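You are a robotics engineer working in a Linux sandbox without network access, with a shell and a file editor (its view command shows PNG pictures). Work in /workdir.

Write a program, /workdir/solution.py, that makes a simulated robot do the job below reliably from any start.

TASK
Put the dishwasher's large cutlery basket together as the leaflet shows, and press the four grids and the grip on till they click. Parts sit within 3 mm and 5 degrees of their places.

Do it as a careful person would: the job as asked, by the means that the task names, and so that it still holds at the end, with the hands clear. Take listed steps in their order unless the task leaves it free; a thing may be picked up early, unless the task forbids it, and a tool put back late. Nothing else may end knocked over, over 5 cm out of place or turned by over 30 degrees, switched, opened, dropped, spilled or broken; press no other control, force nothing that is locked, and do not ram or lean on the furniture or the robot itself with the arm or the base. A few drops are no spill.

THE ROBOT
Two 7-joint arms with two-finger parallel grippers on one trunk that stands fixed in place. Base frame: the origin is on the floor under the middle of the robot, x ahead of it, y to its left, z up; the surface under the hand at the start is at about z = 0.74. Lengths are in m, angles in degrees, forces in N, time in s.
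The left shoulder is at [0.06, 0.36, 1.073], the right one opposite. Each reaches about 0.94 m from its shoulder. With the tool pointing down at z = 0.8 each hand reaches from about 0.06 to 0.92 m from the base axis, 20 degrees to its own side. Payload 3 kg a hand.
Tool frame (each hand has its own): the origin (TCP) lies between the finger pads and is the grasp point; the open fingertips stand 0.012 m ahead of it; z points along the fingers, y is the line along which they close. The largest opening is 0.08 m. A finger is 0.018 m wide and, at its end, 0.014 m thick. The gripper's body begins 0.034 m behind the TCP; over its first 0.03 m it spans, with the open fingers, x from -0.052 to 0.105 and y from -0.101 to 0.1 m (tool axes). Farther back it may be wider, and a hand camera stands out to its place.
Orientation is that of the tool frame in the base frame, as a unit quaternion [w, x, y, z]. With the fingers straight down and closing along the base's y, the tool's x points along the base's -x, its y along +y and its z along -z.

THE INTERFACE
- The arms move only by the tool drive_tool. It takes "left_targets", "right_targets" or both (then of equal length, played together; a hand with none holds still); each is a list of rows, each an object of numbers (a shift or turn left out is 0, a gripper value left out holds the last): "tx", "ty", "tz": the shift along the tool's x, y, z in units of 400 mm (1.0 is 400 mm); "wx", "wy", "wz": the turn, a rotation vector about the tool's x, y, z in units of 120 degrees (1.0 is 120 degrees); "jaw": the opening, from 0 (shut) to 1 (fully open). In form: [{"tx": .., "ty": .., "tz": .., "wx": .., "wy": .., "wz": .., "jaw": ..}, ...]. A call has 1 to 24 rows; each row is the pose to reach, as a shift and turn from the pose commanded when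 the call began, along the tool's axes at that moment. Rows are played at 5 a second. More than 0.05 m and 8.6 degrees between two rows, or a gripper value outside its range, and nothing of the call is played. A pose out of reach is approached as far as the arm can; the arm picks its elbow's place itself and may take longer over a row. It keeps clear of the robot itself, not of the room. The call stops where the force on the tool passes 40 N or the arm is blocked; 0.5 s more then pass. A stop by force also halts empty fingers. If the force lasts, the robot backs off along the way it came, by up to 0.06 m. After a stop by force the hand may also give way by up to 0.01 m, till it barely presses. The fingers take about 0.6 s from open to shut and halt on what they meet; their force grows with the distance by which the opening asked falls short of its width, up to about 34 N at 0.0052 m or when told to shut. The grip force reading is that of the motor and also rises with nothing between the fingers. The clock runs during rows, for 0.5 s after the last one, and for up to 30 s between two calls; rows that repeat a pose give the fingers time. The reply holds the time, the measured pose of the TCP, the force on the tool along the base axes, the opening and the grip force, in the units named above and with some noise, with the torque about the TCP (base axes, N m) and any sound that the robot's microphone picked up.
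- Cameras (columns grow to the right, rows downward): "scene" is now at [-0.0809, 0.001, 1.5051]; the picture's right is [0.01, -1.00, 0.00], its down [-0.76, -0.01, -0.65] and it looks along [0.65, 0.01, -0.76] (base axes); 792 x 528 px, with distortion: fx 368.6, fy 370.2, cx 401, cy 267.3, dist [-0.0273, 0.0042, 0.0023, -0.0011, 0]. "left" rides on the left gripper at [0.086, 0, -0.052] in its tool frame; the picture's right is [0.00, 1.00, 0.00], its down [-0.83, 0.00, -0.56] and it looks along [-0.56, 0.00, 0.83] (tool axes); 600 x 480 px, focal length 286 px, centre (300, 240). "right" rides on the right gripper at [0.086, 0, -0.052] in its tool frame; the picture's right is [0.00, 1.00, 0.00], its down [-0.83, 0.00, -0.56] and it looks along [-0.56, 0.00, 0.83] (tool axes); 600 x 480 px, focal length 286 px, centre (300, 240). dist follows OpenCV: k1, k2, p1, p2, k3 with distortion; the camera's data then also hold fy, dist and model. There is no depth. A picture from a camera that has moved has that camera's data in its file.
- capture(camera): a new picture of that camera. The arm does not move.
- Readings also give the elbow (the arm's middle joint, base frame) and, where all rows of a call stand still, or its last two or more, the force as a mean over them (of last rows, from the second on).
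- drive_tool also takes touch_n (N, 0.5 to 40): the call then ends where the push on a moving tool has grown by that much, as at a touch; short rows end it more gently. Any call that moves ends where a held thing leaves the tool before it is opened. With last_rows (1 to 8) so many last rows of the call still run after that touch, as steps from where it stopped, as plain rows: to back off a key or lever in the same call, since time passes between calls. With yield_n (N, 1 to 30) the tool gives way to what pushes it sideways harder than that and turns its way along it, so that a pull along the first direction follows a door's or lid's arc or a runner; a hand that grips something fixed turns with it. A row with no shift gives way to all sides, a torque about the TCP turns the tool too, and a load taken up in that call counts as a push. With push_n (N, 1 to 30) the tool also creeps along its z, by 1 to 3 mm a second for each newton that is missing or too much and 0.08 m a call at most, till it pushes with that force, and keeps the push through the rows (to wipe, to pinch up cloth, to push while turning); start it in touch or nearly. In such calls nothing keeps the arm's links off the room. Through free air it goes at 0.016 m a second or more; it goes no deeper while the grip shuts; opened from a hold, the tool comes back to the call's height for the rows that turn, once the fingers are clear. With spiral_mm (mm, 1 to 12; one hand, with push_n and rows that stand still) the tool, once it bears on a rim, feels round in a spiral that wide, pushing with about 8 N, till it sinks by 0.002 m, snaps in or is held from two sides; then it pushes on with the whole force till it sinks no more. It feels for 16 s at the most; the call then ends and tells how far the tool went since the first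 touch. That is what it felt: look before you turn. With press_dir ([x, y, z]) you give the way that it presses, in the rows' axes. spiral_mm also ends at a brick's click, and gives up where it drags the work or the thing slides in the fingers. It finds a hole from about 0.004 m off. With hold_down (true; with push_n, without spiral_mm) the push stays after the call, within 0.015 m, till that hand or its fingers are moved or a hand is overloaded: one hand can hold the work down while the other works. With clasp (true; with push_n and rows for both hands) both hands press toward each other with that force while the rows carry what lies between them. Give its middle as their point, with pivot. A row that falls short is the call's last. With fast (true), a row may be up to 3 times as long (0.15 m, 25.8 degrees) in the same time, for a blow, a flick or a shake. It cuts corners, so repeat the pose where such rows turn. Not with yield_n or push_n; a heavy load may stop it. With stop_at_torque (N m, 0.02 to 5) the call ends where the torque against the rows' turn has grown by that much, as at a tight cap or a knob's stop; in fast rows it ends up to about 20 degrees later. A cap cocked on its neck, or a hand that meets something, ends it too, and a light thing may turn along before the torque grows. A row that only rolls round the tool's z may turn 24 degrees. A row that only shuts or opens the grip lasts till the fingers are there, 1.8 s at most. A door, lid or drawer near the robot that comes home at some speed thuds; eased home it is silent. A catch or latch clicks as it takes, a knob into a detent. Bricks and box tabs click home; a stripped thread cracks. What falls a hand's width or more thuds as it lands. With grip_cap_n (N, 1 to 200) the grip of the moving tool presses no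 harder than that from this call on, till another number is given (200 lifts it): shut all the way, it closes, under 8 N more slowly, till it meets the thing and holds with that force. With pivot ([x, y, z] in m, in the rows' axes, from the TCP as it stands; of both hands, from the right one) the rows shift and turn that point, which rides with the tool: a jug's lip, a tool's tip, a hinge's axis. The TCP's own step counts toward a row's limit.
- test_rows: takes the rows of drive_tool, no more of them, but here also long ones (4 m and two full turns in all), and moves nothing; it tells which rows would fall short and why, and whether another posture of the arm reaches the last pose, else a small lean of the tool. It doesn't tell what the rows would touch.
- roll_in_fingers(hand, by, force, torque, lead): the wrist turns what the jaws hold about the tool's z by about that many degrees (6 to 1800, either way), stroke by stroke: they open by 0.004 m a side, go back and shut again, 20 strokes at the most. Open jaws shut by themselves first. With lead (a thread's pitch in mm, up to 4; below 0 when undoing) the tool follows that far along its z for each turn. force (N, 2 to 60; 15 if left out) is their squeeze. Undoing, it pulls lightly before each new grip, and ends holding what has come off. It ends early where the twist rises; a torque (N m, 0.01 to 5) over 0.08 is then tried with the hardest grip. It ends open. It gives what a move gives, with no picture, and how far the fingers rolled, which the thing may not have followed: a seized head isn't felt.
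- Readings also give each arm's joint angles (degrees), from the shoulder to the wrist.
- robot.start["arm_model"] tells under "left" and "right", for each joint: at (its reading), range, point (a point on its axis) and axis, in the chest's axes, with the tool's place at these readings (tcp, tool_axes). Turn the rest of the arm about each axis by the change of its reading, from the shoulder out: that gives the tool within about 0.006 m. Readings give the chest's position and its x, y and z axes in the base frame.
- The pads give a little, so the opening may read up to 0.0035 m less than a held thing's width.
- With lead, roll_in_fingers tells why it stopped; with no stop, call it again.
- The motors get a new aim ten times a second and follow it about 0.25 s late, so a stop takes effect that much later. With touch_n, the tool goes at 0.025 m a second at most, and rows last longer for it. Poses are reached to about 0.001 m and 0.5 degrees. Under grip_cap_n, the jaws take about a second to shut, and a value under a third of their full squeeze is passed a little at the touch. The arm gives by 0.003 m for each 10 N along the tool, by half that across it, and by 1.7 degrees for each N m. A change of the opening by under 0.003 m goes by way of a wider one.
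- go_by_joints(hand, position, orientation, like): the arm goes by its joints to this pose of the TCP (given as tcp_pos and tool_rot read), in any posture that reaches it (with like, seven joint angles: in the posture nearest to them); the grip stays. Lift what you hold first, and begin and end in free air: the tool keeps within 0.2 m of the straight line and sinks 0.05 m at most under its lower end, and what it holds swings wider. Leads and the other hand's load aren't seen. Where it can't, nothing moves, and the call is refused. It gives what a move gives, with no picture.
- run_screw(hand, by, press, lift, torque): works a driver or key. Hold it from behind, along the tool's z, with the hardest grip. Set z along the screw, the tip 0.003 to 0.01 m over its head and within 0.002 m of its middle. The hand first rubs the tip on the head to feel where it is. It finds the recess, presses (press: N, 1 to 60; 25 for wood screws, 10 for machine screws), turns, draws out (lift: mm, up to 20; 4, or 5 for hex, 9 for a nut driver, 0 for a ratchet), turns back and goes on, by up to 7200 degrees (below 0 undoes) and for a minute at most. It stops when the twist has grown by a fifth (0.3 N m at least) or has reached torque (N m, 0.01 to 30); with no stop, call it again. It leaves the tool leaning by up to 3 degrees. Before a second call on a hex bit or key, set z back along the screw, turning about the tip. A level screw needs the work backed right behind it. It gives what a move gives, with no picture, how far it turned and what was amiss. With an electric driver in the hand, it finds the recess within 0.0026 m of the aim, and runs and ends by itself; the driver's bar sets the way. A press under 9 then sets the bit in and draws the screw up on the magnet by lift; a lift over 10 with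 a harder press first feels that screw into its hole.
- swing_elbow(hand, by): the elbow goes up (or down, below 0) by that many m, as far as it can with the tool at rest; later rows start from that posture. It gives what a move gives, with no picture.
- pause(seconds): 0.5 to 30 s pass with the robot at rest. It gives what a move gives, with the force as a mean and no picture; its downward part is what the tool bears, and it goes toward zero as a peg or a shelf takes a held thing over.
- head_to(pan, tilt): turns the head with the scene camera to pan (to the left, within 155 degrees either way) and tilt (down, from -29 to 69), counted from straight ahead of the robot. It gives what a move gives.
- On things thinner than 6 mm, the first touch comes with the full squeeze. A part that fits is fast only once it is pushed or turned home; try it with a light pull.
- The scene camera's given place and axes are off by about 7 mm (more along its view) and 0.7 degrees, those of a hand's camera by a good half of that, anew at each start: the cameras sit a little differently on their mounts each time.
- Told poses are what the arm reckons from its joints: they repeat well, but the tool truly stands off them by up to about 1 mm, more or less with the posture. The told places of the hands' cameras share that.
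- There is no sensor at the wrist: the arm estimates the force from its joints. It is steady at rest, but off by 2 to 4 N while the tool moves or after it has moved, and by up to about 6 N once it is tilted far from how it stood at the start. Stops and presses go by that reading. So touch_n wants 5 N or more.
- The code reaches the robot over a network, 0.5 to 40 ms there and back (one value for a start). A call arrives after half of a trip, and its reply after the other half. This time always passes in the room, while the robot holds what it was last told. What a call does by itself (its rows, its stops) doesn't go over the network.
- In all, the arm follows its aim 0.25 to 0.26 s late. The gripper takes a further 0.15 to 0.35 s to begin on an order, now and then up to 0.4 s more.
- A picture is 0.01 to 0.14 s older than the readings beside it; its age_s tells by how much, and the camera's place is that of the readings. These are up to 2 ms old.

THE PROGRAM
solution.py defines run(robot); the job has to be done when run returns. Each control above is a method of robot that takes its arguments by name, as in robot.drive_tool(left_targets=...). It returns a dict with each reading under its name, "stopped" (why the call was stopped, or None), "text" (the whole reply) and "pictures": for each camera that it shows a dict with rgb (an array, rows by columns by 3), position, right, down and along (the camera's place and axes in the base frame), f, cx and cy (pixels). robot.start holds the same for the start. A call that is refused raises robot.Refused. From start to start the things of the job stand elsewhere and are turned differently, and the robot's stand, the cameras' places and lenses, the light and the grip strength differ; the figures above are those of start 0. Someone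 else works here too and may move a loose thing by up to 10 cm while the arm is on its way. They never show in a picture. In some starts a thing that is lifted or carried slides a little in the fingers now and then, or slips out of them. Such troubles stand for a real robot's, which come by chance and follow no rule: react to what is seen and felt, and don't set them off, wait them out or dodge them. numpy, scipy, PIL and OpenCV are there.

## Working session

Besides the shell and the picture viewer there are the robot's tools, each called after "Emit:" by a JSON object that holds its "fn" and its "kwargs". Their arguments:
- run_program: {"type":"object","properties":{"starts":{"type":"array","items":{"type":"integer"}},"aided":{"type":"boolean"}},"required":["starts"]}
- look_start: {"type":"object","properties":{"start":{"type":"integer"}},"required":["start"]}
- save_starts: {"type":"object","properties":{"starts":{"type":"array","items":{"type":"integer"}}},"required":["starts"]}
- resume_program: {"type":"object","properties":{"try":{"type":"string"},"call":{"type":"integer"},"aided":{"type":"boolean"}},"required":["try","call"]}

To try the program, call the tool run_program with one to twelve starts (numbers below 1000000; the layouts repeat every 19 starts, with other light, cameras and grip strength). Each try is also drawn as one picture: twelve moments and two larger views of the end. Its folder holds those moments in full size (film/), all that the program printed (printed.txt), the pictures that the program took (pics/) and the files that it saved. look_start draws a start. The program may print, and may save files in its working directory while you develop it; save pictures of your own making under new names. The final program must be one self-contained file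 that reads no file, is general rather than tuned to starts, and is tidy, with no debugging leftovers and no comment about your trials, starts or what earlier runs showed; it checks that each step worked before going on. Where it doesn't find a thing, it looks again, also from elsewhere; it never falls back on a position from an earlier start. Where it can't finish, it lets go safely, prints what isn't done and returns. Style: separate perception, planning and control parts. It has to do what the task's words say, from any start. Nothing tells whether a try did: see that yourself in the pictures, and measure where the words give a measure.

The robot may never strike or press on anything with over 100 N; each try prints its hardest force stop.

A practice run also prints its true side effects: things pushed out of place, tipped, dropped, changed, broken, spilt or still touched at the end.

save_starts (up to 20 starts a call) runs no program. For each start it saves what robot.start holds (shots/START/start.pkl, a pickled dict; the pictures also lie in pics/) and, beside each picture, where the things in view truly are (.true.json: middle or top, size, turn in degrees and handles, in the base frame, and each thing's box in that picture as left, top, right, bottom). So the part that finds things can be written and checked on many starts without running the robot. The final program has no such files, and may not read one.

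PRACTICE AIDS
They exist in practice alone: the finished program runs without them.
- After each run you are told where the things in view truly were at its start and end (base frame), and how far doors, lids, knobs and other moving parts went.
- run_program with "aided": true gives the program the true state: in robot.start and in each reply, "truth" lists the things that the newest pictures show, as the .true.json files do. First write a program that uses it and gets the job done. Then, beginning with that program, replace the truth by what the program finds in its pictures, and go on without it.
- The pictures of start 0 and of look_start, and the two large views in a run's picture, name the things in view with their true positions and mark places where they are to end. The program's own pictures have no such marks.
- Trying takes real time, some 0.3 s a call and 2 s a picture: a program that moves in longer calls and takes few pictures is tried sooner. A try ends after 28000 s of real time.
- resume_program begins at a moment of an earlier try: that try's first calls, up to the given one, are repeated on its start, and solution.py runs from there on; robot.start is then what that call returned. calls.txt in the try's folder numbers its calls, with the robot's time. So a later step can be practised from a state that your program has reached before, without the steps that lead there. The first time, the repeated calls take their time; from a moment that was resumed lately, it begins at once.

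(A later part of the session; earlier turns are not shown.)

```bash
cd /workdir/dev; cat p4_planning.py; cat offl.py tools.py sh.py
```

```text
# ======================================================================================
# Planning: reach, clearance, routes, viewpoints and grasps
# ======================================================================================

SIDES = {"left": 1, "right": -1}
DOWN = turn("y", 180)       # fingers down, the camera on the robot's side of them
ARM_GAP = 0.04              # kept between the two arms
LOOK_HEIGHT = 0.06          # of the last look at a part, above its grasp
CRUISE = TABLE + TALLEST + 0.012    # the lowest point of what is carried


def tool_pose(place, yaw=0.0, pitch=0.0):
    """A tool pose; with a pitch the fingers point away from the camera's side."""
    return shift(*place) @ turn("z", yaw) @ turn("y", -pitch) @ DOWN


def rest_pose(side):
    return tool_pose((0.38, 0.52 * SIDES[side], 1.08), 15 * SIDES[side])


def shoulder(side):
    return np.array([0.06, 0.36 * SIDES[side], 1.073])


def bearing(side, point):
    x, y, _ = point - shoulder(side)
    return np.arctan2(y, x) / DEG


def wrist(side, tool):
    flange = apply(tool, [0, 0, -0.207])
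    outward = flange - shoulder(side)
    outward -= tool[:3, 2] * (outward @ tool[:3, 2])
    return flange - 0.088 * outward / np.linalg.norm(outward)


def heading(side, tool):
    """The tool's yaw, in the turn that the last joint allows, and that joint's angle."""
    rotation, base = (tool @ DOWN)[:3, :3], bearing(side, wrist(side, tool))
    yaw = np.arctan2(rotation[1, 0] - rotation[0, 1], rotation[0, 0] + rotation[1, 1]) / DEG
    joint = (SIDES[side] * (yaw - base) + 225) % 360 - 225
    return base + SIDES[side] * joint, joint


def slack(side, tool):
    """How far a pose lies inside the arm's reach; below 0 outside it."""
    place = wrist(side, tool)
    stretch = np.linalg.norm(place - shoulder(side))
    off_trunk = place[0] - 0.17
    return min(0.712 - stretch, stretch - 0.25, off_trunk, (150 - abs(heading(side, tool)[1] + 45)) * 0.004)


def arm_balls(side, tool, elbow=None):
    """Middles and radii of balls that cover the hand and the forearm; an unknown elbow is taken to be up."""
    start, end = shoulder(side), wrist(side, tool)
    if elbow is None:
        span = np.linalg.norm(end - start)
        along = (end - start) / span
        up = np.array([0, 0, 1]) - along * along[2]
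        ahead = (span ** 2 + 0.327 ** 2 - 0.393 ** 2) / (2 * span)
        elbow = start + along * ahead + up / np.linalg.norm(up) * np.sqrt(max(0.327 ** 2 - ahead ** 2, 0))
    hand = np.array([(0, 30, -10, 35), (0, -30, -10, 35), (0, 65, -70, 55), (0, -65, -70, 55), (0, 0, -70, 55),
                     (85, 0, -55, 35), (0, 0, -145, 65), (0, 0, -225, 70)]) * MM
    return np.c_[np.r_[apply(tool, hand[:, :3]), np.linspace(end, elbow, 6)], np.r_[hand[:, 3], [0.075] * 6]]


def arm_gap(side, tools, balls):
    """The least room between an arm at some tool poses and the other arm's balls."""
    mine = np.concatenate([arm_balls(side, tool) for tool in tools])[:, None]
    return np.min(np.linalg.norm(mine[..., :3] - balls[:, :3], axis=2) - mine[..., 3] - balls[:, 3])


def opposite(side):
    return "right" if side == "left" else "left"


def clearance(cloud, tool, fingers_shape=None):
    """The room between the hand and the things, the trays' rims included."""
    near = apply(inverse(tool), cloud)
    near = near[np.all(np.abs(near - (0, 0, -0.12)) < (0.18, 0.18, 0.25), axis=1)]
    shapes = [PALM, fingers_shape] if fingers_shape else [PALM]
    over_rims = apply(tool, PALM.corners)[:, 2].min() - TABLE - 0.015
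    return min([over_rims] + [shape.distance(near).min(initial=0.07) for shape in shapes])


def between(side, start, goal, step=0.035):
    """Poses from a start to a goal, in steps that the arm takes, turning the way that the wrist can."""
    yaws = [heading(side, pose)[0] for pose in (start, goal)]
    leans = [to_vector(turn("z", -yaw) @ pose @ DOWN)[3:] for yaw, pose in zip(yaws, (start, goal))]
    ends = np.array([np.r_[pose[:3, 3], yaw * DEG, lean] for pose, yaw, lean in zip((start, goal), yaws, leans)])
    change = ends[1] - ends[0]
    steps = max(1, int(np.ceil(max(np.linalg.norm(change[:3]) / step, np.linalg.norm(change[3:]) / (7 * DEG)))))
    return [shift(*row[:3]) @ turn("z", row[3] / DEG) @ from_vector(np.r_[0, 0, 0, row[4:]]) @ DOWN
            for row in np.linspace(*ends, steps + 1)[1:]]


def routes(side, start, goal, cloud, gap, hang):
    """Ways that lead up, across and down to a goal, clear of the things, the most direct first.

    `hang` is how far a load reaches below the tool.
    """
    def lifted(pose, height, pull=0.0):
        inward = (shoulder(side) - pose[:3, 3]) * (1, 1, 0)
        return shift(*inward / np.linalg.norm(inward) * pull) @ raised(pose, max(0, height - pose[2, 3]))

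    def room(poses):
        return min(min(clearance(cloud, pose, shape), slack(side, pose) + 0.02) for pose in poses)

    shape, cruise = fingers(gap), CRUISE + (hang or 0.04)
    ways = [[lifted(start, height), lifted(start, height, pull), lifted(goal, height, pull), lifted(goal, height)]
            for pull in (0, 0.08, 0.16) for height in (cruise, cruise + 0.07)]
    ways.append([lifted(start, cruise), lifted(start, cruise, 0.08), rest_pose(side), lifted(goal, cruise)])
    if not hang and np.linalg.norm((goal - start)[:2, 3]) < 0.12:
        ways.insert(0, [])
    enough, tried = min(0.02, room([start, goal]) - 2 * MM), []
    for way in ways:
        poses = [start]
        for stop in way + [goal]:
            if np.abs(stop - poses[-1]).max() > 1e-4 or len(poses) == 1 and stop is goal:
                poses += between(side, poses[-1], stop)
        if not any(np.array_equal(poses, other) for _, other in tried):
            tried.append((room(poses), poses))
            if tried[-1][0] >= enough:
                yield poses[1:]
    for space, poses in sorted(tried, key=lambda each: -each[0]):
        if min(enough - 0.005, 0.004) < space < enough:
            yield poses[1:]


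def view_of(target, distance, yaw, pitch):
    """The tool pose from which the hand's camera looks straight at a point."""
    camera = tool_pose((0, 0, 0), yaw, pitch) @ CAMERA
    return tool_pose(target - apply(camera, [0, 0, distance]), yaw, pitch)


def viewpoints(side, target, distance, yaws, pitch, scene, balls=None):
    """Tool poses with a free view of a point, unlike each other and clear of an arm's balls; the wished one first."""
    def cost(view):
        off = min(abs((view[1] - yaw + 180) % 360 - 180) for yaw in yaws)
        return (off / 25) ** 2 + ((view[0] - distance) / 0.05) ** 2 + ((view[2] - pitch) / 15) ** 2

    views = itertools.product(distance + np.arange(-0.04, 0.21, 0.04), np.arange(-180, 180, 10), range(-20, 36, 5))
    shape, cloud, hulls, given = fingers(WIDE), scene.cloud(), scene.hulls(target), []
    for view in sorted(views, key=cost):
        tool = view_of(target, *view)
        if (tool[2, 3] > TABLE + TALLEST + 0.04 and slack(side, tool) > 0.005 and abs(heading(side, tool)[1]) < 110
                and all(apart(tool, other)[0] > 0.06 for other in given)
                and (balls is None or arm_gap(side, [tool], balls) > ARM_GAP + 0.02)
                and not screened(tool @ CAMERA, target, hulls)[0] and clearance(cloud, tool, shape) > 0.04):
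            given.append(tool)
            yield tool


class Grasp:
    """A way to take a part, given by the tool's poses in the part's frame after and before the fingers close.

    They come down `play` wider than the part, and still get hold of it if a touch stops them `leeway` short.
    """

    def __init__(self, hold, approach, width, cost, play=0.02, leeway=3 * MM):
        self.hold, self.approach, self.width, self.cost, self.leeway = hold, approach, width, cost, leeway
        self.opening = min(width + play, WIDE)

    def resembles(self, other):
        """Do the fingers come down in much the same places?"""
        return self.width == other.width and apart(self.hold, other.hold)[0] < 0.01


@functools.lru_cache(maxsize=None)
def top_grasps(kind):
    """The ways to take a part from above, as it is to be set, the plainest first.

    The tool may close across it, lean in the plane between its fingers, sit off the middle, or come rolled, in
    which case the part turns to the pads as they close.
    """
    ways = [(across, 0, 0.0) for across in range(len(kind.widths))]
    if kind is GRIP:
        ways += [(0, roll, offset) for roll in (0, 12, -12) for offset in (0, 0.02, -0.02) if roll or offset]
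    grasps, leans = [], (0, 8, -8, 14, -14, 20, -20, 28, -28, -40)
    for (across, roll, offset), lean, flip in itertools.product(ways, leans, (0, 180)):
        height = kind.tips + (12 * np.cos(lean * DEG) + 9 * np.sin(abs(lean) * DEG) + 0.35 * abs(roll)) * MM
        hold = tool_pose((offset, 0, height), flip + 90 * across, lean)
        rolled = shift(z=kind.middle[2]) @ turn("x", roll) @ shift(z=-kind.middle[2])
        cost = abs(lean) + 2 * abs(roll) + 800 * abs(offset) + 400 * kind.widths[across] * across
        grasps.append(Grasp(hold, rolled @ hold, kind.widths[across], cost))
    return sorted(grasps, key=lambda grasp: grasp.cost)


@functools.lru_cache(maxsize=None)
def face_grasps(kind):
    """The ways to take a plate that lies flat, which leave its top free: by its side edges, or by a pair of ribs."""
    width, sideways, back = (58.2, (0,), 6) if kind is DIVIDER else (10.6, (37, -37), 10)
    holds = [turn("z", face) @ tool_pose(np.array([x, -back, z]) * MM, 90, 90)
             for z in (30, 44, 18, 6) for x in sideways for face in (0, 180)]
    return [Grasp(hold, hold, width * MM, abs(hold[2, 3] / MM - 30) / 2, 0.009, 8 * MM) for hold in holds]


def meeting_poses(giver):
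    """Where a hand holds out a plate, half upright, for the other one to take."""
    return both_ways(shift(0.42, 0.03 * SIDES[giver], 0.96) @ turn("x", 45 * SIDES[giver]))


def strain(side, tool, height, cloud, fingers_shape=None):
    """How hard it is for a hand to come down to a pose from a height above it; infinite if it can't."""
    reach = min(slack(side, tool), slack(side, raised(tool, height)))
    room = clearance(cloud, tool, fingers_shape) if reach > 0 and lean_of(tool @ DOWN) < 55 else 0
    if room < 4 * MM:
        return np.inf
    return 1000 * (max(0.02 - reach, 0) + max(0.02 - room, 0)) + abs(heading(side, tool)[1] + 10) / 30


def plan_setting(side, kind, hold, goals, cloud):
    """The best of the goals for a part that the tool holds at `hold`: (strain, goal, height of the release).

    A divider slides down the last bit by itself, which keeps the palm off the handle.
    """
    def rating(goal, height):
        tool = raised(goal @ hold, height)
        return strain(side, tool, kind.depth + 0.06 - height, cloud) + 1500 * (height - heights[0])

    heights = (0.018, 0.03, 0.042) if kind is DIVIDER else (0.0,)
    rated = [(rating(goal, height), goal, height) for goal in goals for height in heights]
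    return min(rated, key=lambda each: each[0])


def plan_transfer(part, goals, cloud, sides=SIDES, grasps=top_grasps):
    """The best hand and grasp to take a part to one of the goals: (strain, side, grasp)."""
    best = (np.inf, None, None)
    for grasp, side in itertools.product(grasps(part.kind), sides):
        total = grasp.cost + 15 * part.tried.count((side, grasp))
        total += 20 * sum(grasp.resembles(failed) for _, failed in part.tried)
        if total < best[0]:
            total += strain(side, part.pose @ grasp.approach, LOOK_HEIGHT + 0.1, cloud, fingers(grasp.opening))
        if total < best[0]:
            total += plan_setting(side, part.kind, grasp.hold, goals, cloud)[0]
        if total < best[0]:
            best = (total, side, grasp)
    return best


def free_places(cloud):
    """Shifts to bare spots of the table in front of the robot, the roomiest and handiest first."""
    tree = cKDTree(cloud[:, :2])
    spots = sorted(itertools.product(np.arange(0.38, 0.7, 0.04), np.arange(-0.24, 0.2, 0.04)),
                   key=lambda spot: abs(spot[0] - 0.48) + abs(spot[1]) - 3 * min(tree.query(spot)[0], 0.13))
    return [shift(*spot) for spot in spots if tree.query(spot)[0] > 0.07][:12]


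def plan_relay(part, goals, cloud):
    """For a part that no one grasp takes to a goal: the poses on the table where it can be taken anew."""
    for place, yaw in itertools.product(free_places(cloud), (0, 90, 45, 135)):
        stop = place @ turn("z", yaw) @ part.kind.resting()
        if (plan_transfer(Thing(part.kind, stop), goals, cloud)[0] < 30
                and plan_transfer(part, both_ways(stop), cloud)[0] < np.inf):
            return both_ways(stop)
    return None


def plan_handover(plate, goals, cloud):
    """For a plate that lies flat: (strain, the hand that picks it up, its pose). A divider may go either way up."""
    poses = [plate.pose] + [plate.pose @ shift(z=2 * plate.kind.middle[2]) @ turn("y", 180)] * (plate.kind is DIVIDER)
    options = []
    for giver in SIDES:
        onward = plan_transfer(Thing(plate.kind, meeting_poses(giver)[0]), goals, cloud, [opposite(giver)])[0]
        options += [(onward + plan_transfer(Thing(plate.kind, pose, plate.tried), meeting_poses(giver), cloud, [giver],
                                            face_grasps)[0], giver, pose) for pose in poses]
    return min(options, key=lambda option: option[0])


def plan_drag(part, cloud):
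    """For a part that lies too near to something for a grasp: a hand, and the poses between which it drags it clear.

    The way leads toward the robot rather than sideways, where the trays stand.
    """
    def room(offset):
        return tree.query(skin[:, :2] + offset)[0].min()

    def free_for_grasp(offset):
        tools = [(shift(*offset) @ part.pose @ grasp.approach, fingers(grasp.opening)) for grasp in grasps]
        return any(clearance(cloud, tool, shape) > 0.01 for tool, shape in tools if lean_of(tool @ DOWN) < 55)

    grasps = (face_grasps if part.fallen else top_grasps)(part.kind)[:6]
    tree, skin = cKDTree(cloud[:, :2]), apply(part.pose, part.kind.skin)
    inner = part.middle + 0.7 * (skin - part.middle)
    spot = raised(shift(*inner[tree.query(inner[:, :2])[0].argmax()]), 0.016)
    touches = [(side, spot @ tool_pose((0, 0, 0), yaw, pitch), abs(pitch) / 3)
               for side, yaw, pitch in itertools.product(SIDES, range(0, 360, 10), (0, 10, -20, -40))]
    touches.sort(key=lambda touch: touch[2] + strain(*touch[:2], 0.16, cloud, fingers(0)))
    offsets = [length * np.array([np.cos(angle), np.sin(angle)])
               for length in np.arange(0.015, 0.17, 0.015) for angle in np.arange(0, 360, 15) * DEG]
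    shares = np.linspace(0, 1, 8)
    for offset in sorted(offsets, key=lambda offset: np.linalg.norm(offset) + offset[0] / 2 + abs(offset[1])):
        if (part.middle[0] + offset[0] > 0.36 and free_for_grasp(offset)
                and all(room(share * offset) > min(room(0) - 2 * MM, 5 * MM) for share in shares)):
            for side, tool, _ in touches[:12]:
                way = [shift(*share * offset) @ tool for share in shares]
                if all(strain(side, pose, 0.1, cloud, fingers(0)) < np.inf for pose in way):
                    return side, tool, shift(*offset) @ tool
    return None
# offline replay of pictures from runs without the harness
exec(open('/workdir/dev/tools.py').read())
import json
_track=track; VERB=[True]
def track(pictures,kind,pose,*a,**k):
    b=_track(pictures,kind,pose,*a,**k)
    if VERB[0]: print('      track',kind.name,vec(inverse(pose)@b.pose),'%.2f/%.2f/%d'%(b.support,b.weakest,b.count))
    return b
_fit=fit; last=[]
def fit(p,b,*a):
    o=_fit(p,b,*a); last[:]=[x for x in b if x.estimate.sigma is not None]; return o
class Run:
    def __init__(s,name):
        s.d='/workdir/runs/%s/pics/'%name; s.mount={k:Estimate(np.eye(4)) for k in SIDES}; cache='/tmp/cal_%s.pkl'%name
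        if not os.path.exists(cache):
            VERB[0]=False; S=Scene(); names=sorted(os.path.basename(f)[:-4] for f in glob.glob(s.d+'*.png'))[4:]
            S.measure_basket(s.pic(names[0])[0],anywhere=True)
            for side in ('right','left'):
                ns=[n for n in names[1:9] if side in n][:4]
                print(ns,S.calibrate(s.mount[side],[s.pic(n)[0] for n in ns]),vec(s.mount[side].pose))
            pickle.dump(({k:(m.pose,m.error) for k,m in s.mount.items()},S.basket.pose),open(cache,'wb')); VERB[0]=True
        m,s.basket=load(cache)
        for k in m: s.mount[k].pose,s.mount[k].error=m[k]
    def pic(s,n):
        j=json.load(open(s.d+n+'.json')); j['rgb']=np.ascontiguousarray(cv2.imread(s.d+n+'.png')[...,::-1]); p=Picture(j,s.mount[n[4:]]); t=p.told@inverse(CAMERA)
        p.blinds=[Body(fingers(.08),Estimate(t)),Body(KNUCKLES,Estimate(t))]; return p,t
    def pair(s,own,obs,gap):
        (a,ta),(b,tb)=s.pic(own),s.pic(obs)
        for p,t,g,t2,g2 in ((a,ta,gap,tb,.08),(b,tb,.08,ta,gap)):
            p.blinds=[Body(x,Estimate(q)) for x,q in ((fingers(g),t),(KNUCKLES,t),(fingers(g2),t2),(PALM,t2))]
        return [a,b],ta
    def scene(s,n,flip=0):
        S=Scene(); S.basket=Thing(BASKET,s.basket@turn('z',180*flip)); S.fitted=STEPS[:n]; return S
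def q(): return ['%.2f/%.2f/%d'%(x.support,x.weakest,x.count) for x in last]
import pickle,glob,sys,os,time
_d=os.path.dirname(os.path.abspath(__file__))
for _f in sorted(glob.glob(_d+'/p[0-9]_*.py')): exec(compile(open(_f).read(),_f,'exec'))
np.set_printoptions(precision=2,suppress=True,linewidth=170)
def load(f): return pickle.load(open(f,'rb'))
def vec(T): return to_vector(T)/spread(1,1)
def overlay(outlines,pic,sc=3,gam=0.6,crop=True,pad=15):
    im=(255*(pic.rgb[...,::-1]/255.)**gam).astype(np.uint8)
    im=cv2.resize(im,None,fx=sc,fy=sc,interpolation=cv2.INTER_CUBIC); allp=[]
    for o in outlines:
        if o.picture is not pic: continue
        o.locate(); m=o.left_over if hasattr(o,'left_over') else np.zeros(len(o.index)); w=getattr(o,'weights',np.ones(len(m)))
        for p,mm,ww in zip(o.pixels[o.room>0],m[o.room>0],w[o.room>0]):
            c=(0,255,0) if abs(mm)<0.6 and ww>0.2 else ((0,0,255) if ww>0.2 else (255,128,0))
            q=((p+0.5)*sc-0.5)*16
            cv2.circle(im,(int(q[0]),int(q[1])),16,c,-1,cv2.LINE_AA,4)
        allp.append(o.pixels)
    if crop and allp and len(np.concatenate(allp)):
        a=np.concatenate(allp); lo=np.maximum((a.min(0)-pad)*sc,0).astype(int); hi=((a.max(0)+pad)*sc).astype(int)
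        im=im[lo[1]:hi[1],lo[0]:hi[0]]
    return np.ascontiguousarray(im[::-1,::-1])
def tile(ims,cols,out=None):
    rows=[]
    for i in range(0,len(ims),cols):
        r=ims[i:i+cols]; h=max(a.shape[0] for a in r)
        rows.append(np.hstack([np.pad(a,((0,h-a.shape[0]),(0,4),(0,0))) for a in r]))
    w=max(a.shape[1] for a in rows)
    m=np.vstack([np.pad(a,((0,4),(0,w-a.shape[1]),(0,0))) for a in rows])
    if out: cv2.imwrite('/workdir/pics/'+out+'.png',m)
    return m
def rect(pic,T,u,v,w,ur,vr,ppm=8,gam=0.6,tick=10):
    """rectify onto the plane: axis u horizontally, v vertically (up), third coordinate w (mm)"""
    U=np.arange(ur[0],ur[1],1/ppm);V=np.arange(vr[1],vr[0],-1/ppm)
    P=np.full((len(V),len(U),3),float(w));P[...,u]=U[None];P[...,v]=V[:,None]
    px=pic.project(apply(T,P.reshape(-1,3)*MM))[0].reshape(len(V),len(U),2)
    raw=sample(pic.rgb.astype(np.float32),px).clip(0,255)
    im=np.ascontiguousarray((255*(raw[...,::-1]/255.)**gam).astype(np.uint8))
    for a in range(int(np.ceil(ur[0])),int(ur[1])+1):
        x=int(round((a-ur[0])*ppm)); cv2.line(im,(x,0),(x,12 if a%5==0 else 5),(0,255,255),1)
        if a%tick==0: cv2.putText(im,str(a),(x-8,24),0,0.4,(0,255,255),1)
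    for a in range(int(np.ceil(vr[0])),int(vr[1])+1):
        y=int(round((vr[1]-a)*ppm)); cv2.line(im,(0,y),(12 if a%5==0 else 5,y),(0,255,255),1)
        if a%tick==0: cv2.putText(im,str(a),(14,y+4),0,0.4,(0,255,255),1)
    return im
def edges_along(pic,T,a,b,avg,n=9,thr=3,tone='white'):
    """edges met on the segment a..b (mm), averaged over +-avg"""
    a,b,avg=map(lambda q:np.array(q,float),(a,b,avg)); L=np.linalg.norm(b-a); s=np.arange(0,L,0.05)
    P=a+s[None,:,None]*(b-a)/L+np.linspace(-1,1,n)[:,None,None]*avg
    px=pic.project(apply(T,P.reshape(-1,3)*MM))[0].reshape(n,len(s),2)
    from scipy.ndimage import gaussian_filter1d
    from scipy.signal import find_peaks
    pr=sample(pic.layer(tone),px).mean(0)[:,None]; g=gaussian_filter1d(pr,4,axis=0,order=1)*20
    m=np.sqrt((g**2).mean(1)); k=int(np.argmax(abs(b-a)))
    return ' '.join('%.2f%s'%(a[k]+s[i]*(b-a)[k]/L,'+' if g[i].sum()>0 else '-') for i in find_peaks(m,height=thr,prominence=thr/2)[0])

def tune(make,par,steps,pics,bodies,others=(),rounds=2):
    def loss(par):
        S=make(**par); bs=[Body(S,b.pose,b.sigma) for b in bodies]
        outs=fit(pics,bs+list(others),(2,1.5))
        r=np.concatenate([o.left_over[o.weights>0.2] for o in outs])
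        return np.mean(r**2/(r**2+0.3**2)),bs
    best,bs=loss(par); print('start',round(best,4))
    for r in range(rounds):
        for k in steps:
            for sg in (1,-1):
                while True:
                    q=dict(par); q[k]=round(q[k]+sg*steps[k],3); l,b2=loss(q)
                    if l<best-1e-4: best,par,bodies=l,q,b2
                    else: break
        print(round(best,4),par)
    return par
def rundir(i): return '/workdir/runs/%s_start%d/'%('010' if i<12 else '011',i)
def survey_pic(i,n):
    d=load(rundir(i)+n+'.pkl'); p=Picture(d['pic'],Estimate(np.eye(4)),[Body(fingers(.08),Estimate(d['pose']))]); p.truth=d['truth']; return p
def truths(i):
    out={}
    for n in ('r0','l0','l1','r1'):
        for o in load(rundir(i)+n+'.pkl')['truth']:
            if 'yaw' in o: out[o['name'],tuple(o['centre'])]=o
    return list(out.values())
NAMES={'basket':'large','handle wall':'handle wall','divider':'small','grid':'spoon','grip':'handle grip','leaflet':'cutlery basket leaf'}
def tpose(o):
    if o['name'].startswith('cutlery basket leaf'): return shift(*o['centre'][:2],.744)@turn('z',o['yaw'])@shift(0,-.097)@LEAFLET_LEAN
    return shift(o['centre'][0],o['centre'][1],o['centre'][2]-o['size'][2]/2)@turn('z',o['yaw'])
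def true_poses(T,kind): return [tpose(o) for o in T if o['name'].startswith(NAMES[kind.name])]
def bgr(p,g=.7): return np.ascontiguousarray((255*(p.rgb[::-1,::-1,::-1]/255.)**g).astype(np.uint8))
def snap(path):
    """load a snapshot made by dev.py"""
    path=path if path.startswith('/') else glob.glob('/workdir/runs/'+path+'*')[0]
    d=os.path.dirname(path); seen={}
    def un(o):
        if not isinstance(o,tuple): return o
        t,v=o
        if t=='G': return eval(v)
        if t=='rgb': return np.ascontiguousarray(cv2.imread(d+'/c'+v+'.png')[...,::-1])
        if t=='set': return {un(x) for x in v}
        if t=='list': return [un(x) for x in v]
        if t=='dict': return {k:un(x) for k,x in v.items()}
        if v.get('_id') in seen: return seen[v['_id']]
        x=object.__new__(globals()[t])
        if '_id' in v: seen[v['_id']]=x
        x.__dict__.update({k:un(y) for k,y in v.items()})
        if t=='Picture': x._layers={}
        if t=='Scene' and not hasattr(x,'dropped'): x.dropped=set()
        if t=='Scene' and not hasattr(x,'posts'): x.posts=np.zeros((1,3))
        if t=='Thing': x.tried=[]
        return x
    return un(load(path))
def show(pics,bodies,out,sc=2,cols=2,crop=True):
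    outs=[]
    for p in pics:
        for b in bodies:
            if getattr(b,'show',True):
                o=Outline(p,b,bodies); o.match(1.5); o.left_over=o.misses(); outs.append(o)
    tile([overlay(outs,p,sc,crop=crop) for p in pics],cols,out)
def regauge(f,sc=4,pad=25,what='part'):
    _,S,pics,part,tool=snap(f); p0=part.pose; b=S.gauge(pics,part,tool)
    hb=part.body(); bb=S.basket.body(); sc_=S.screens(S.basket); outs=[]
    for p in pics:
        for body in ([hb] if what=='part' else [bb]):
            o=Outline(p,body,[hb,bb,*sc_]); o.match(1.5); o.left_over=o.misses(); outs.append(o)
    return [overlay(outs,p,sc,pad=pad) for p in pics],S,part,tool,b
import cv2,sys,json,numpy as np
d=sys.argv[1]; ims=[]
for n in sys.argv[3:]:
    im=cv2.imread(d+'/pics/'+n+'.png')[::-1,::-1]; im=np.ascontiguousarray((255*(im/255.)**.7).astype(np.uint8))
    j=json.load(open(d+'/pics/'+n+'.json')); cv2.putText(im,n+' '+str(np.round(j['position'],2)),(5,20),0,.6,(0,255,255),2); ims.append(im)
c=int(sys.argv[2])
while len(ims)%c: ims.append(0*ims[0])
cv2.imwrite('/workdir/pics/a.png',np.vstack([np.hstack(ims[i:i+c]) for i in range(0,len(ims),c)]))
```

```bash
cd /workdir/dev; cat dev.py e10.py cfg.py; ls /workdir/runs | tail -15; ls /workdir/runs/039_start134/pics | grep png | tail -40 | tr '\n' ' '; cat /workdir/runs/039_start134/printed.txt
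```

```text
# ---- dev harness ----
import pickle, time, io, traceback, builtins
np.set_printoptions(precision=2,suppress=True,linewidth=200)
_log=open('log.txt','w'); _st=dict(n=0,t=0,truth=None,pics=0); _t0=time.time()
def vec(T): return to_vector(T)/spread(1,1)
def L(*a): builtins.print(*a,file=_log,flush=True)
def print(*a): builtins.print(*a); L('PRINT',*a)
_G={n:v for n,v in list(globals().items()) if isinstance(v,Kind)}
_G.update({n+'.'+a:getattr(v,a) for n,v in list(_G.items()) for a in ('shape','hull')}); _G['PALM']=PALM; _G['KNUCKLES']=KNUCKLES
_IDS={id(v):n for n,v in _G.items()}
def _flat(o):
    if isinstance(o,Picture): return ('Picture',{k:_flat(v) for k,v in o.__dict__.items() if k!='_layers'})
    if id(o) in _IDS: return ('G',_IDS[id(o)])
    if id(o) in _st.setdefault('rgb',{}): return ('rgb',_st['rgb'][id(o)][0])
    if isinstance(o,(_Robot,Grasp)) or callable(o): return None
    if type(o).__name__ in ('Scene','Thing','Estimate','Body','Shape','Hand','Job'): return (type(o).__name__,{**{k:_flat(v) for k,v in o.__dict__.items()},'_id':id(o)})
    if isinstance(o,set): return ('set',[_flat(v) for v in o])
    if isinstance(o,(list,tuple)): return ('list',[_flat(v) for v in o])
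    if isinstance(o,dict): return ('dict',{k:_flat(v) for k,v in o.items()})
    return o
class _Robot:
    def __init__(s,r): s.r=r; s.start=r.start; s.Refused=r.Refused
    def __getattr__(s,name):
        def call(**k):
            _st['n']+=1
            try: r=getattr(s.r,name)(**k)
            except s.Refused as e: L('   %d REFUSED'%_st['n'],name,e); raise
            if name=='capture':
                c=k['camera']; a=r['pictures'][c]['rgb']; _st.setdefault('rgb',{})[id(a)]=('%03d_%s'%(_st['n'],c),a); _st['pics']+=1; cv2.imwrite('c%03d_%s.png'%(_st['n'],c),a[...,::-1],[cv2.IMWRITE_PNG_COMPRESSION,1])
                if r.get('truth'): _st['truth']=r['truth']; pickle.dump(r['truth'],open('truth%03d.pkl'%_st['n'],'wb'))
                L('   %d pic %s'%(_st['n'],c),*[l for l in r['text'].split('\n') if 'heard' in l])
            elif name=='test_rows':
                if 'fall short' in r['text']: L('   %d test'%_st['n'],r['text'][:170])
            else:
                side='left' if 'left_targets' in k or k.get('hand')=='left' else 'right'
                extra=[l for l in r['text'].split('\n') if not l.startswith(('left_','right_','time','chest','head pan','truth')) and 'joints allow' not in l]
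                q=shift(*r[side+'_tcp_pos']); q[:3,:3]=Rotation.from_quat(np.roll(r[side+'_tool_rot'],-1)).as_matrix()
                L('   %d %s t=%.0f n=%d p=%s y=%.0f l=%.0f F=%s g=%.1f %s'%(_st['n'],side[0] if name=='drive_tool' else name,r['time'],len(k.get(side+'_targets',())),np.round(q[:3,3]*1000,1),heading(side,q)[0],lean_of(q@DOWN),np.round(r[side+'_contact_force']),r[side+'_finger_gap']*1000,'T%g'%k['touch_n'] if 'touch_n' in k else ''),*[e[:150] for e in extra],np.round(r[side+'_joint angles'])[[0,1,2,4,5]].astype(int))
                _st['t']=r['time']
            return r
        return call
_NAMES={'basket':'large','handle wall':'handle wall','divider':'small','grid':'spoon','grip':'handle grip'}
def _err(kind,pose):
    c=apply(pose,kind.shape.bounds.mean(0)); T=[o for o in _st['truth'] or () if o['name'].startswith(_NAMES.get(kind.name,'?')) and 'centre' in o]
    if not T: return ''
    o=min(T,key=lambda o:np.linalg.norm(c-o['centre']))
    return 'err %s %.1f'%(np.round((c-o['centre'])*1000,1),(yaw_of(pose)-o.get('yaw',0)+90)%180-90)
def _d(t): return '%s %s yaw %.1f lean %.1f %s'%(t.kind.name,np.round(t.pose[:3,3]*1000,1),yaw_of(t.pose),lean_of(t.pose),_err(t.kind,t.pose))
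_fit=fit; _last=[]
def fit(pictures,bodies,*a):
    o=_fit(pictures,bodies,*a); _last[:]=[b for b in bodies if b.estimate.sigma is not None]; return o
_track=track
def track(pictures,kind,pose,*a,**k):
    b=_track(pictures,kind,pose,*a,**k); L('      track',kind.name,vec(inverse(pose)@b.pose),'%.2f/%.2f/%d'%(b.support,b.weakest,b.count)); return b
def _wrap(name,show):
    f=getattr(Scene,name)
    def g(self,*a):
        pickle.dump(_flat([name,self,*a]),open('s%03d_%s%s.pkl'%(_st['n'],name,'_'+a[1].name.split()[-1] if name=='detect' else ''),'wb')); t=time.process_time()
        r=f(self,*a); L('  >',name,'%.1fs'%(time.process_time()-t),show(self,r,*a)); return r
    setattr(Scene,name,g)
def _q(): return ' '.join('%.2f/%.2f/%d'%(b.support,b.weakest,b.count) for b in _last)
_wrap('detect',lambda s,r,p,k:k.name+''.join('\n        '+_d(t) for t in r))
_wrap('confirm',lambda s,r,t,p:'%s %s'%(r,_d(t)))
_wrap('calibrate',lambda s,r,m,p:'%s %s %s %s'%(r,vec(m.pose),_q(),_d(s.basket)))
_wrap('gauge',lambda s,r,p,t,tool:'%s %s sway %s\n        %s\n        %s'%(r is not None,_q(),vec(p[-1].sway.pose),_d(s.basket),_d(t)))
_wrap('measure_leaflet',lambda s,r,p:s.leaflet and _d(s.leaflet))
_mb=Scene.measure_basket
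def _measure_basket(s,p,*a,**k):
    if s.basket is None: pickle.dump(_flat(['measure_basket',s,p]),open('s%03d_measure_basket.pkl'%_st['n'],'wb'))
    return _mb(s,p,*a,**k)
Scene.measure_basket=_measure_basket
_wrap('offset_from_seat',lambda s,r,*a:None if r is None else vec(r))
_fp=Job.fit_part
def _fit_part(self,kind,seat):
    L('== step',len(self.scene.fitted),kind.name,'call',_st['n'],'real %.0f cpu %.0f'%(time.time()-_t0,time.process_time())); pickle.dump(_flat(self),open('job%03d.pkl'%_st['n'],'wb')); _fp(self,kind,seat)
Job.fit_part=_fit_part
_en=Job.enter
def _enter(hand,tool,*a):
    L('  > enter correction',vec(inverse(raised(tool,hand.height_over(tool)))@hand.pose)); r=_en(hand,tool,*a); L('  > enter',hand.load.name,r,vec(inverse(tool)@hand.pose))
    if not r: _st['blocked']=_st.get('blocked',0)+1
    return r
Job.enter=staticmethod(_enter)
def run(robot):
    try: Job(_Robot(robot)).run()
    except Exception: print(traceback.format_exc()[-500:])
    print('calls %d pics %d sim %.0f real %.0f cpu %.0f blocked %d'%(_st['n'],_st['pics'],_st['t'],time.time()-_t0,time.process_time(),_st.get('blocked',0)))

# slip injection
DROPS = {}; LAST = 5
_drive = Hand.drive
def _slip_drive(self, poses, gap=None, **options):
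    job = _st['job']; step = len(job.scene.fitted)
    if self.load and not self.holds_by_face and DROPS.get(step) is not None and len(poses) > 6 and not options:
        j = min(int(DROPS.pop(step) * len(poses)), 17)
        batch = (list(poses) + [poses[-1]] * 4)[:j + 4]
        rows = self.rows(batch); rows[self.side + '_targets'][j]['jaw'] = (self.gap + 0.005) / WIDE
        self.read(self.robot.drive_tool(**rows)); L('DROP', step, j, len(poses))
        return _drive(self, [self.pose], 0)
    return _drive(self, poses, gap, **options)
Hand.drive = _slip_drive
def _log_method(name):
    f = getattr(Job, name)
    def g(self, *a):
        L('  >>', name, *[_d(x) for x in a if isinstance(x, Thing)]); pickle.dump(_flat([self, *a]), open('j%03d_%s.pkl' % (_st['n'], name), 'wb')); return f(self, *a)
    setattr(Job, name, g)
for _n in ('trace', 'drag', 'hand_over', 'pick'): _log_method(_n)
def run(robot):
    rng = np.random.default_rng(int(abs(robot.start['left_tcp_pos'][0]) * 1e6 + robot.start['pictures']['left']['rgb'].sum()) + SEED)
    for step in STEPS_TO_DROP(rng): DROPS[step] = rng.random() * FRACTION
    job = _st['job'] = Job(_Robot(robot))
    try:
        job.persist(job.get_ready)
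        for kind, seat in STEPS[:LAST]: job.persist(job.fit_part, kind, seat)
        print('done')
    except Trouble as e: print('FAILED', len(job.scene.fitted), e)
    except Exception: print(traceback.format_exc()[-500:])
    job.clear_away()
    print('calls %d pics %d sim %.0f real %.0f cpu %.0f blocked %d'%(_st['n'],_st['pics'],_st['t'],time.time()-_t0,time.process_time(),_st.get('blocked',0)))
SEED = 1; FRACTION = 0.8; LAST = 10
STEPS_TO_DROP = lambda rng: [int(rng.integers(1, 5)), int(rng.integers(5, 7)), int(rng.integers(7, 9)), 9]
037_start126
038_start124
038_start126
039_start132
039_start133
039_start134
039_start135
039_start136
039_start137
039_start138
039_start139
039_start140
039_start141
039_start142
039_start143
170_left.png 182_right.png 183_left.png 190_right.png 191_left.png 194_right.png 198_right.png 203_left.png 206_left.png 217_right.png 218_left.png 229_right.png 232_right.png 243_left.png 244_right.png 253_right.png 256_right.png 268_left.png 269_right.png 278_right.png 282_right.png 295_left.png 296_right.png 306_right.png 309_right.png 312_right.png 321_right.png 324_right.png 327_right.png 330_right.png 334_right.png 337_right.png 340_right.png 343_right.png 347_right.png 350_right.png 353_right.png 356_right.png 361_left.png 366_left.png Trying again: the grip slipped out of the right hand.
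Trying again: a grip isn't where it was.
Trying again: a grip isn't where it was.
Trying again: a grip isn't where it was.
Trying again: a grip isn't where it was.
Trying again: a grip isn't where it was.
Trying again: a grip isn't where it was.
Trying again: a grip isn't where it was.
Trying again: a grip isn't where it was.
Trying again: a grip isn't where it was.
Trying again: a grip isn't where it was.
Not fitted: grip (a grip isn't where it was).
```

```bash
cd /workdir/dev; python3 sh.py /workdir/runs/039_start134 3 296_right 306_right 309_right 312_right 321_right 324_right; cp ../pics/a.png ../pics/b.png;  ls /workdir/runs/039_start141/pics | grep png | tail -42 | tr '\n' ' '; cat /workdir/runs/039_start141/printed.txt; tail -75 /workdir/runs/039_start134/calls.txt | cut -c1-150 | head -40
```

```text
114_left.png 121_right.png 122_left.png 126_left.png 129_left.png 140_right.png 141_left.png 148_right.png 149_left.png 153_left.png 156_left.png 167_right.png 168_left.png 175_right.png 176_left.png 180_left.png 183_left.png 199_right.png 203_right.png 207_right.png 208_right.png 212_right.png 216_left.png 220_left.png 224_left.png 228_left.png 232_left.png 236_left.png 240_left.png 244_right.png 248_right.png 251_right.png 254_right.png 260_left.png 263_right.png 267_right.png 278_right.png 281_right.png 285_right.png 288_right.png 294_right.png 303_right.png Trying again: the divider slipped out of the left hand.
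Trying again: a divider isn't where it was.
Trying again: a divider isn't where it was.
Trying again: the divider can't be got at.
Trying again: the divider can't be got at.
Trying again: a divider isn't where it was.
Trying again: a divider isn't where it was.
Trying again: a divider isn't where it was.
Trying again: a divider isn't where it was.
Trying again: a divider isn't where it was.
Trying again: a divider isn't where it was.
Not fitted: divider, grid, grid, grid, grid, grip (the divider had to be dragged into the open).
258 466.0 s drive_tool
259 466.7 s drive_tool
260 466.8 s test_rows
261 469.3 s drive_tool
262 469.3 s capture
263 469.4 s capture
264 474.4 s test_rows
265 477.3 s drive_tool
266 480.4 s drive_tool
267 481.6 s drive_tool
268 482.7 s drive_tool
269 482.8 s test_rows
270 488.1 s drive_tool
271 489.9 s drive_tool
272 489.9 s capture
273 491.5 s test_rows
274 494.6 s drive_tool
275 494.6 s capture
276 495.0 s test_rows
277 497.3 s drive_tool
278 497.3 s capture
279 497.9 s test_rows
280 498.9 s drive_tool
281 501.2 s drive_tool
282 502.4 s drive_tool
283 503.5 s drive_tool
284 503.6 s test_rows
285 506.1 s drive_tool
286 506.1 s capture
287 509.1 s test_rows
288 511.6 s drive_tool
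289 511.6 s capture
290 514.4 s test_rows
291 518.9 s drive_tool
292 518.9 s capture
293 520.5 s test_rows
294 525.0 s drive_tool
295 525.1 s capture
296 527.6 s test_rows
297 531.0 s drive_tool
```

View /workdir/pics/b.png

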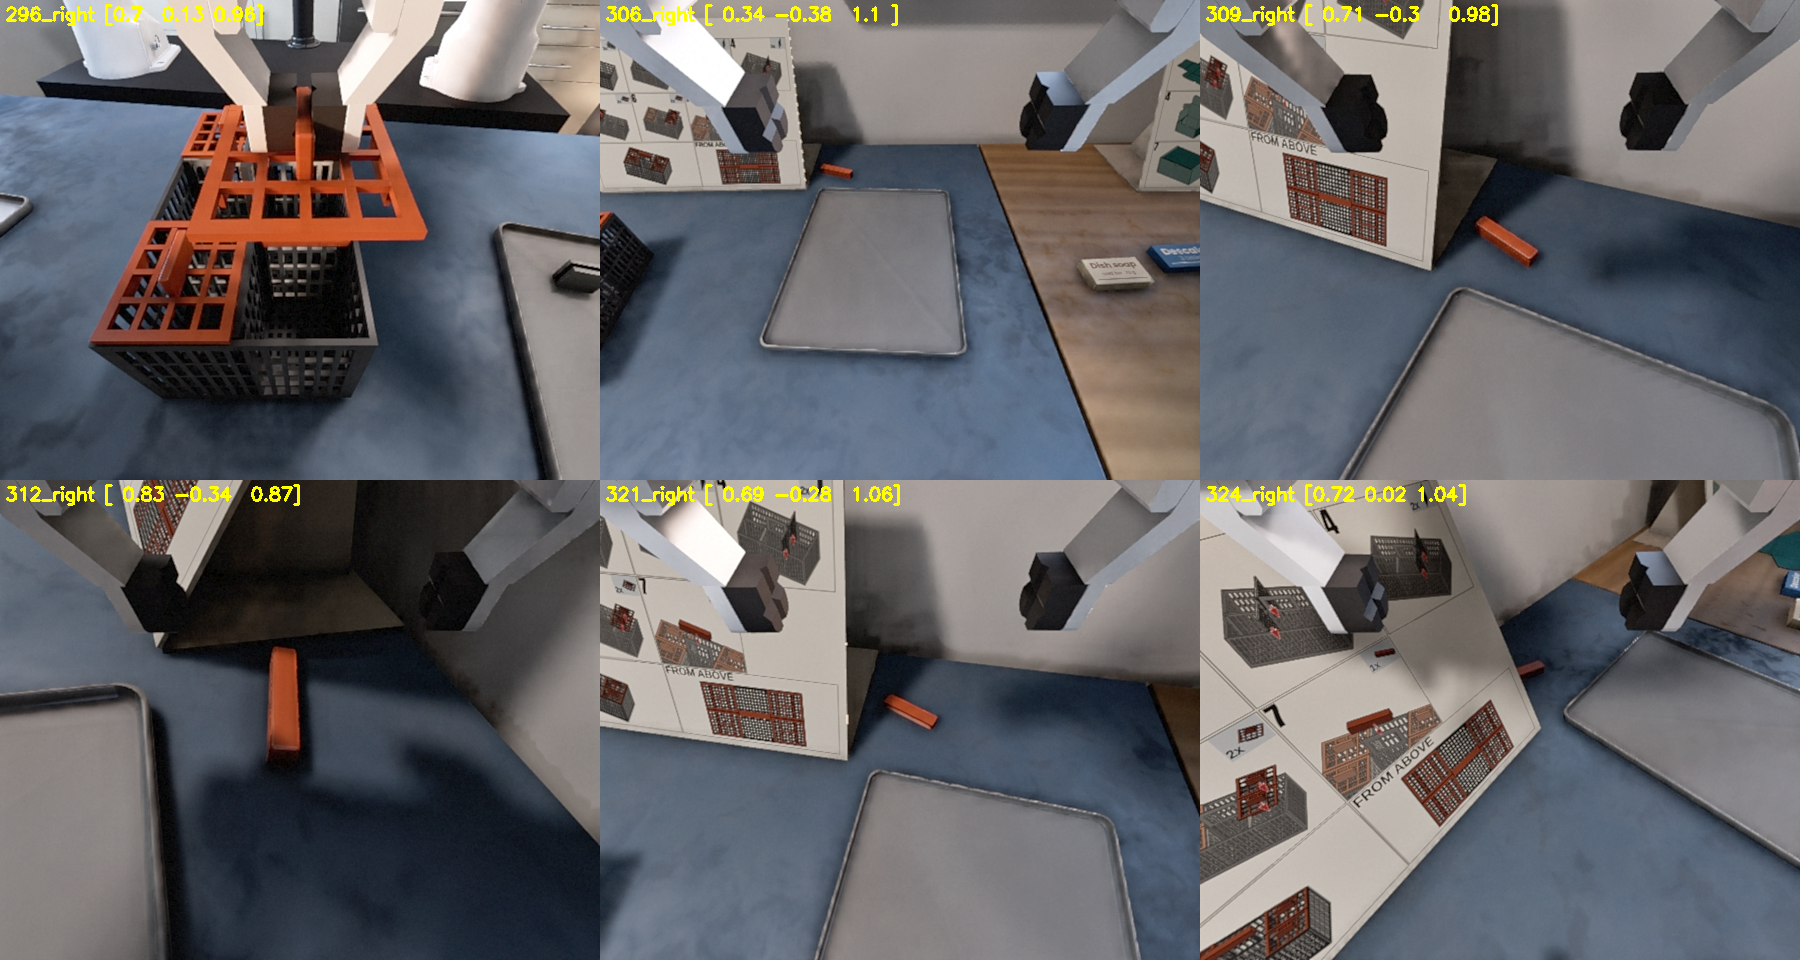

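```bash
cd /workdir/dev; ls /workdir/runs/039_start134; cat > /tmp/z.py <<'E'
import cv2,numpy as np,glob,os,sys
d='/workdir/runs/039_start134/pics/'
ims=[]
for n in ['306_right','309_right','312_right','321_right','324_right','327_right','330_right','334_right','337_right','340_right','343_right','347_right']:
    im=cv2.imread(d+n+'.png')[::-1,::-1].copy()
    f=im.astype(float); m=((f[...,2]-f[...,1])>0.22*(f.sum(-1)+30)).astype(np.uint8)
    k,l,s,c=cv2.connectedComponentsWithStats(cv2.morphologyEx(m,cv2.MORPH_OPEN,np.ones((4,4))))
    i=1+np.argmax(s[1:,4]*( (s[1:,4]/(s[1:,2]*s[1:,3]))>0.3)); x,y=c[i].astype(int)
    p=np.pad(im,((80,80),(80,80),(0,0)))[y+80-70:y+80+70,x+80-70:x+80+70]
    p=cv2.resize((255*(p/255.)**.7).astype(np.uint8),None,fx=3,fy=3,interpolation=cv2.INTER_CUBIC); cv2.putText(p,n,(5,20),0,.6,(0,255,255),2); ims.append(p)
cv2.imwrite('/workdir/pics/a.png',np.vstack([np.hstack(ims[i:i+4]) for i in range(0,12,4)]))
E
python3 /tmp/z.py; ls /workdir/runs/039_start134/pics | grep png | head -12 | tr '\n' ' '
```

```text
calls.txt
film
film.png
pics
printed.txt
solution.py
000_left.png 000_right.png 000_scene.png 005_scene.png 009_right.png 013_right.png 016_right.png 020_right.png 023_right.png 027_left.png 033_left.png 037_left.png 
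```

View /workdir/pics/a.png

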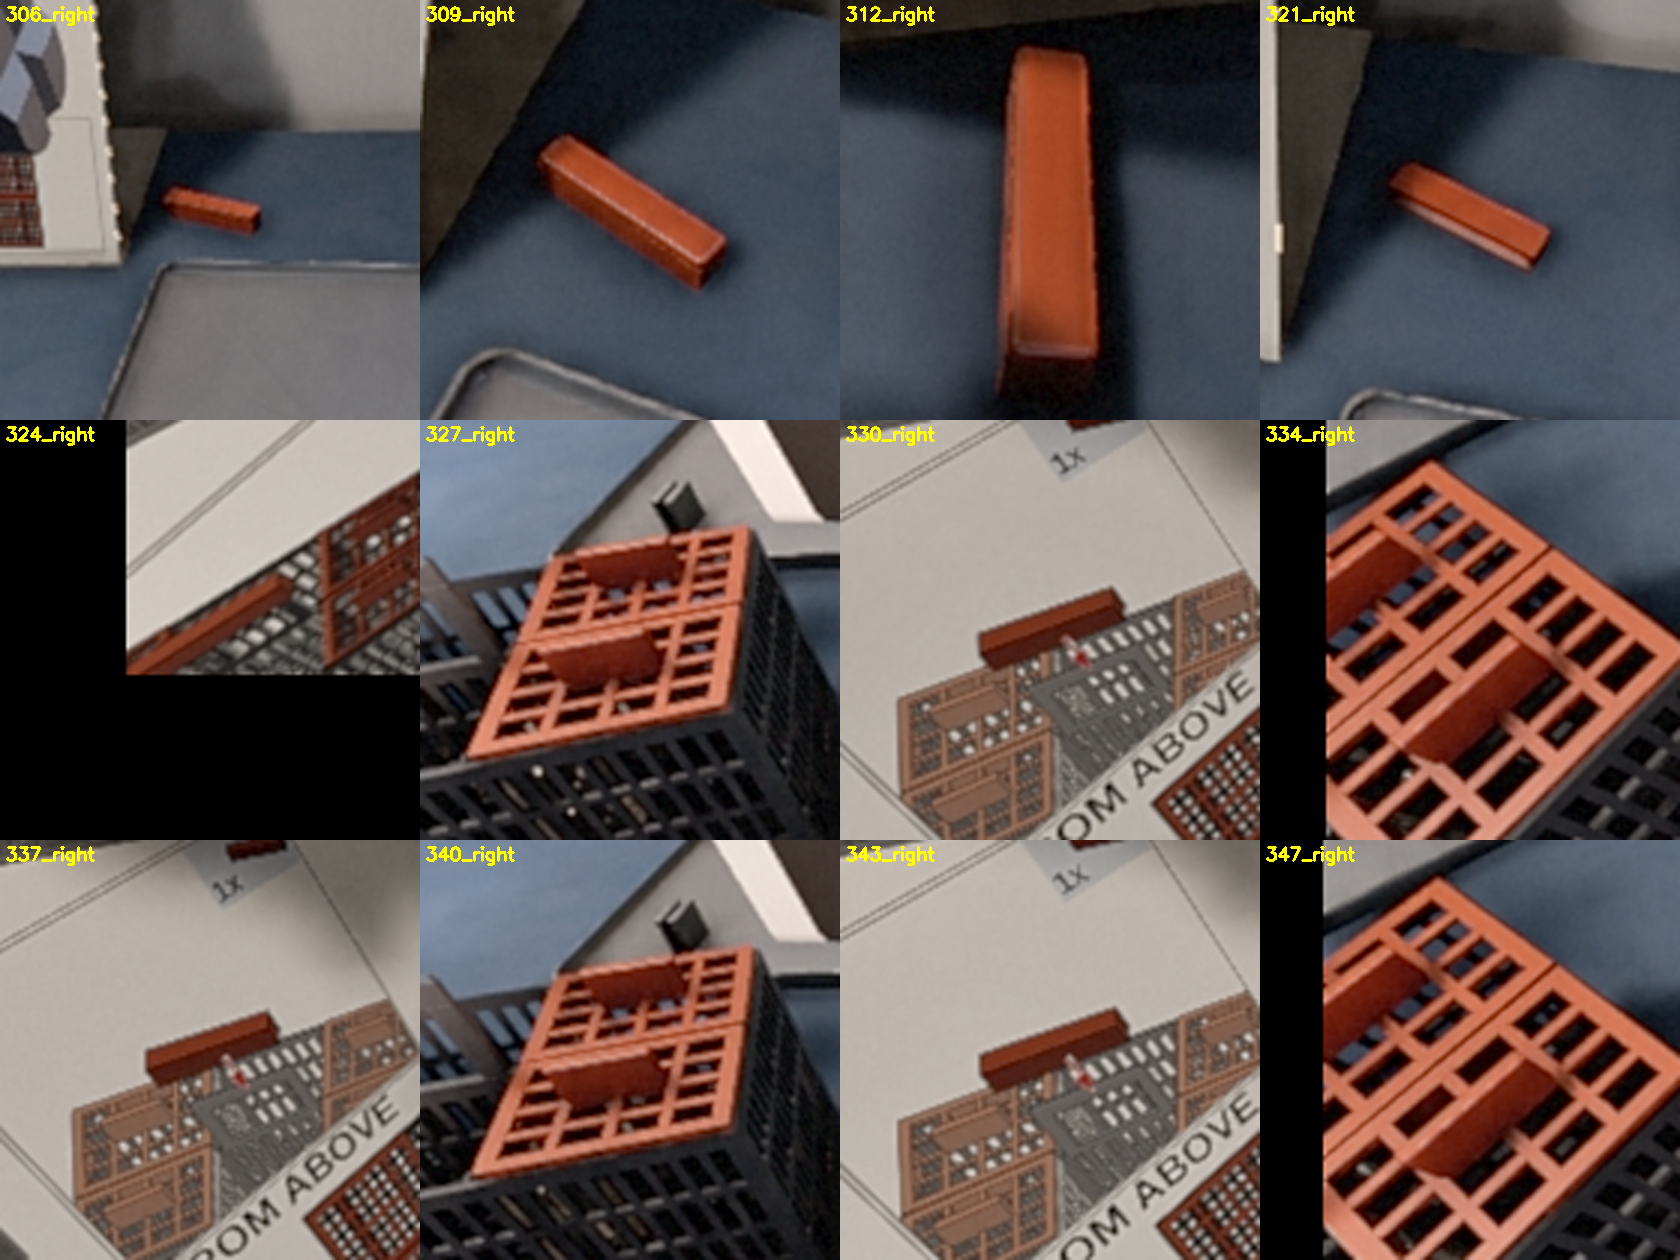

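```bash
cd /workdir/dev; python3 sh.py /workdir/runs/039_start141 3 199_right 203_right 207_right 208_right 212_right 244_right 248_right 251_right 254_right; cd /workdir/runs; for r in 02[0-9]_* 03[0-9]_*; do if ! grep -q "slip injection" $r/solution.py 2>/dev/null; then s=$(grep -c "slipped" $r/printed.txt); echo -n "$r:$s "; fi; done; echo; for r in 02[0-9]_* 03[0-9]_*; do if ! grep -q "slip injection" $r/solution.py 2>/dev/null; then grep -H "slipped" $r/printed.txt; fi; done | cut -c1-120
```

```text
021_start3:0 023_start57:0 023_start58:0 023_start59:0 023_start61:0 023_start65:0 023_start66:0 023_start67:0 023_start69:0 023_start71:0 023_start72:0 023_start73:0 023_start75:0 024_start76:0 024_start77:0 024_start78:0 024_start79:0 024_start80:0 024_start81:0 024_start82:0 024_start83:0 024_start84:0 024_start85:0 024_start86:0 024_start87:0 025_start80:0 026_start114:0 026_start116:0 026_start118:1 026_start119:0 026_start88:0 026_start89:0 026_start90:0 026_start91:0 026_start92:0 026_start93:0 026_start94:1 026_start99:0 027_start119:0 027_start88:0 027_start91:0 028_start119:0 028_start3:0 028_start88:0 028_start91:0 029_start75:0 029_start94:0 030_start118:0 030_start75:0 030_start80:0 030_start94:0 031_start118:0 032_start120:0 032_start121:0 032_start122:0 032_start123:0 032_start124:0 032_start125:0 032_start126:0 032_start127:0 032_start128:0 032_start129:0 032_start130:0 032_start131:0 033_start126:0 034_start126:0 035_start126:0 036_start126:0 037_start126:0 038_start124:0 038_start126:0 039_start132:0 039_start133:0 039_start134:1 039_start135:0 039_start136:0 039_start137:0 039_start138:0 039_start139:0 039_start140:0 039_start141:1 039_start142:0 039_start143:3 
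026_start118/printed.txt:Trying again: the grip slipped out of the left hand.
026_start94/printed.txt:Trying again: the grid slipped out of the right hand.
039_start134/printed.txt:Trying again: the grip slipped out of the right hand.
039_start141/printed.txt:Trying again: the divider slipped out of the left hand.
039_start143/printed.txt:Trying again: the handle wall slipped out of the left hand.
039_start143/printed.txt:Trying again: the divider slipped out of the left hand.
039_start143/printed.txt:Trying again: the divider slipped out of the left hand.
```

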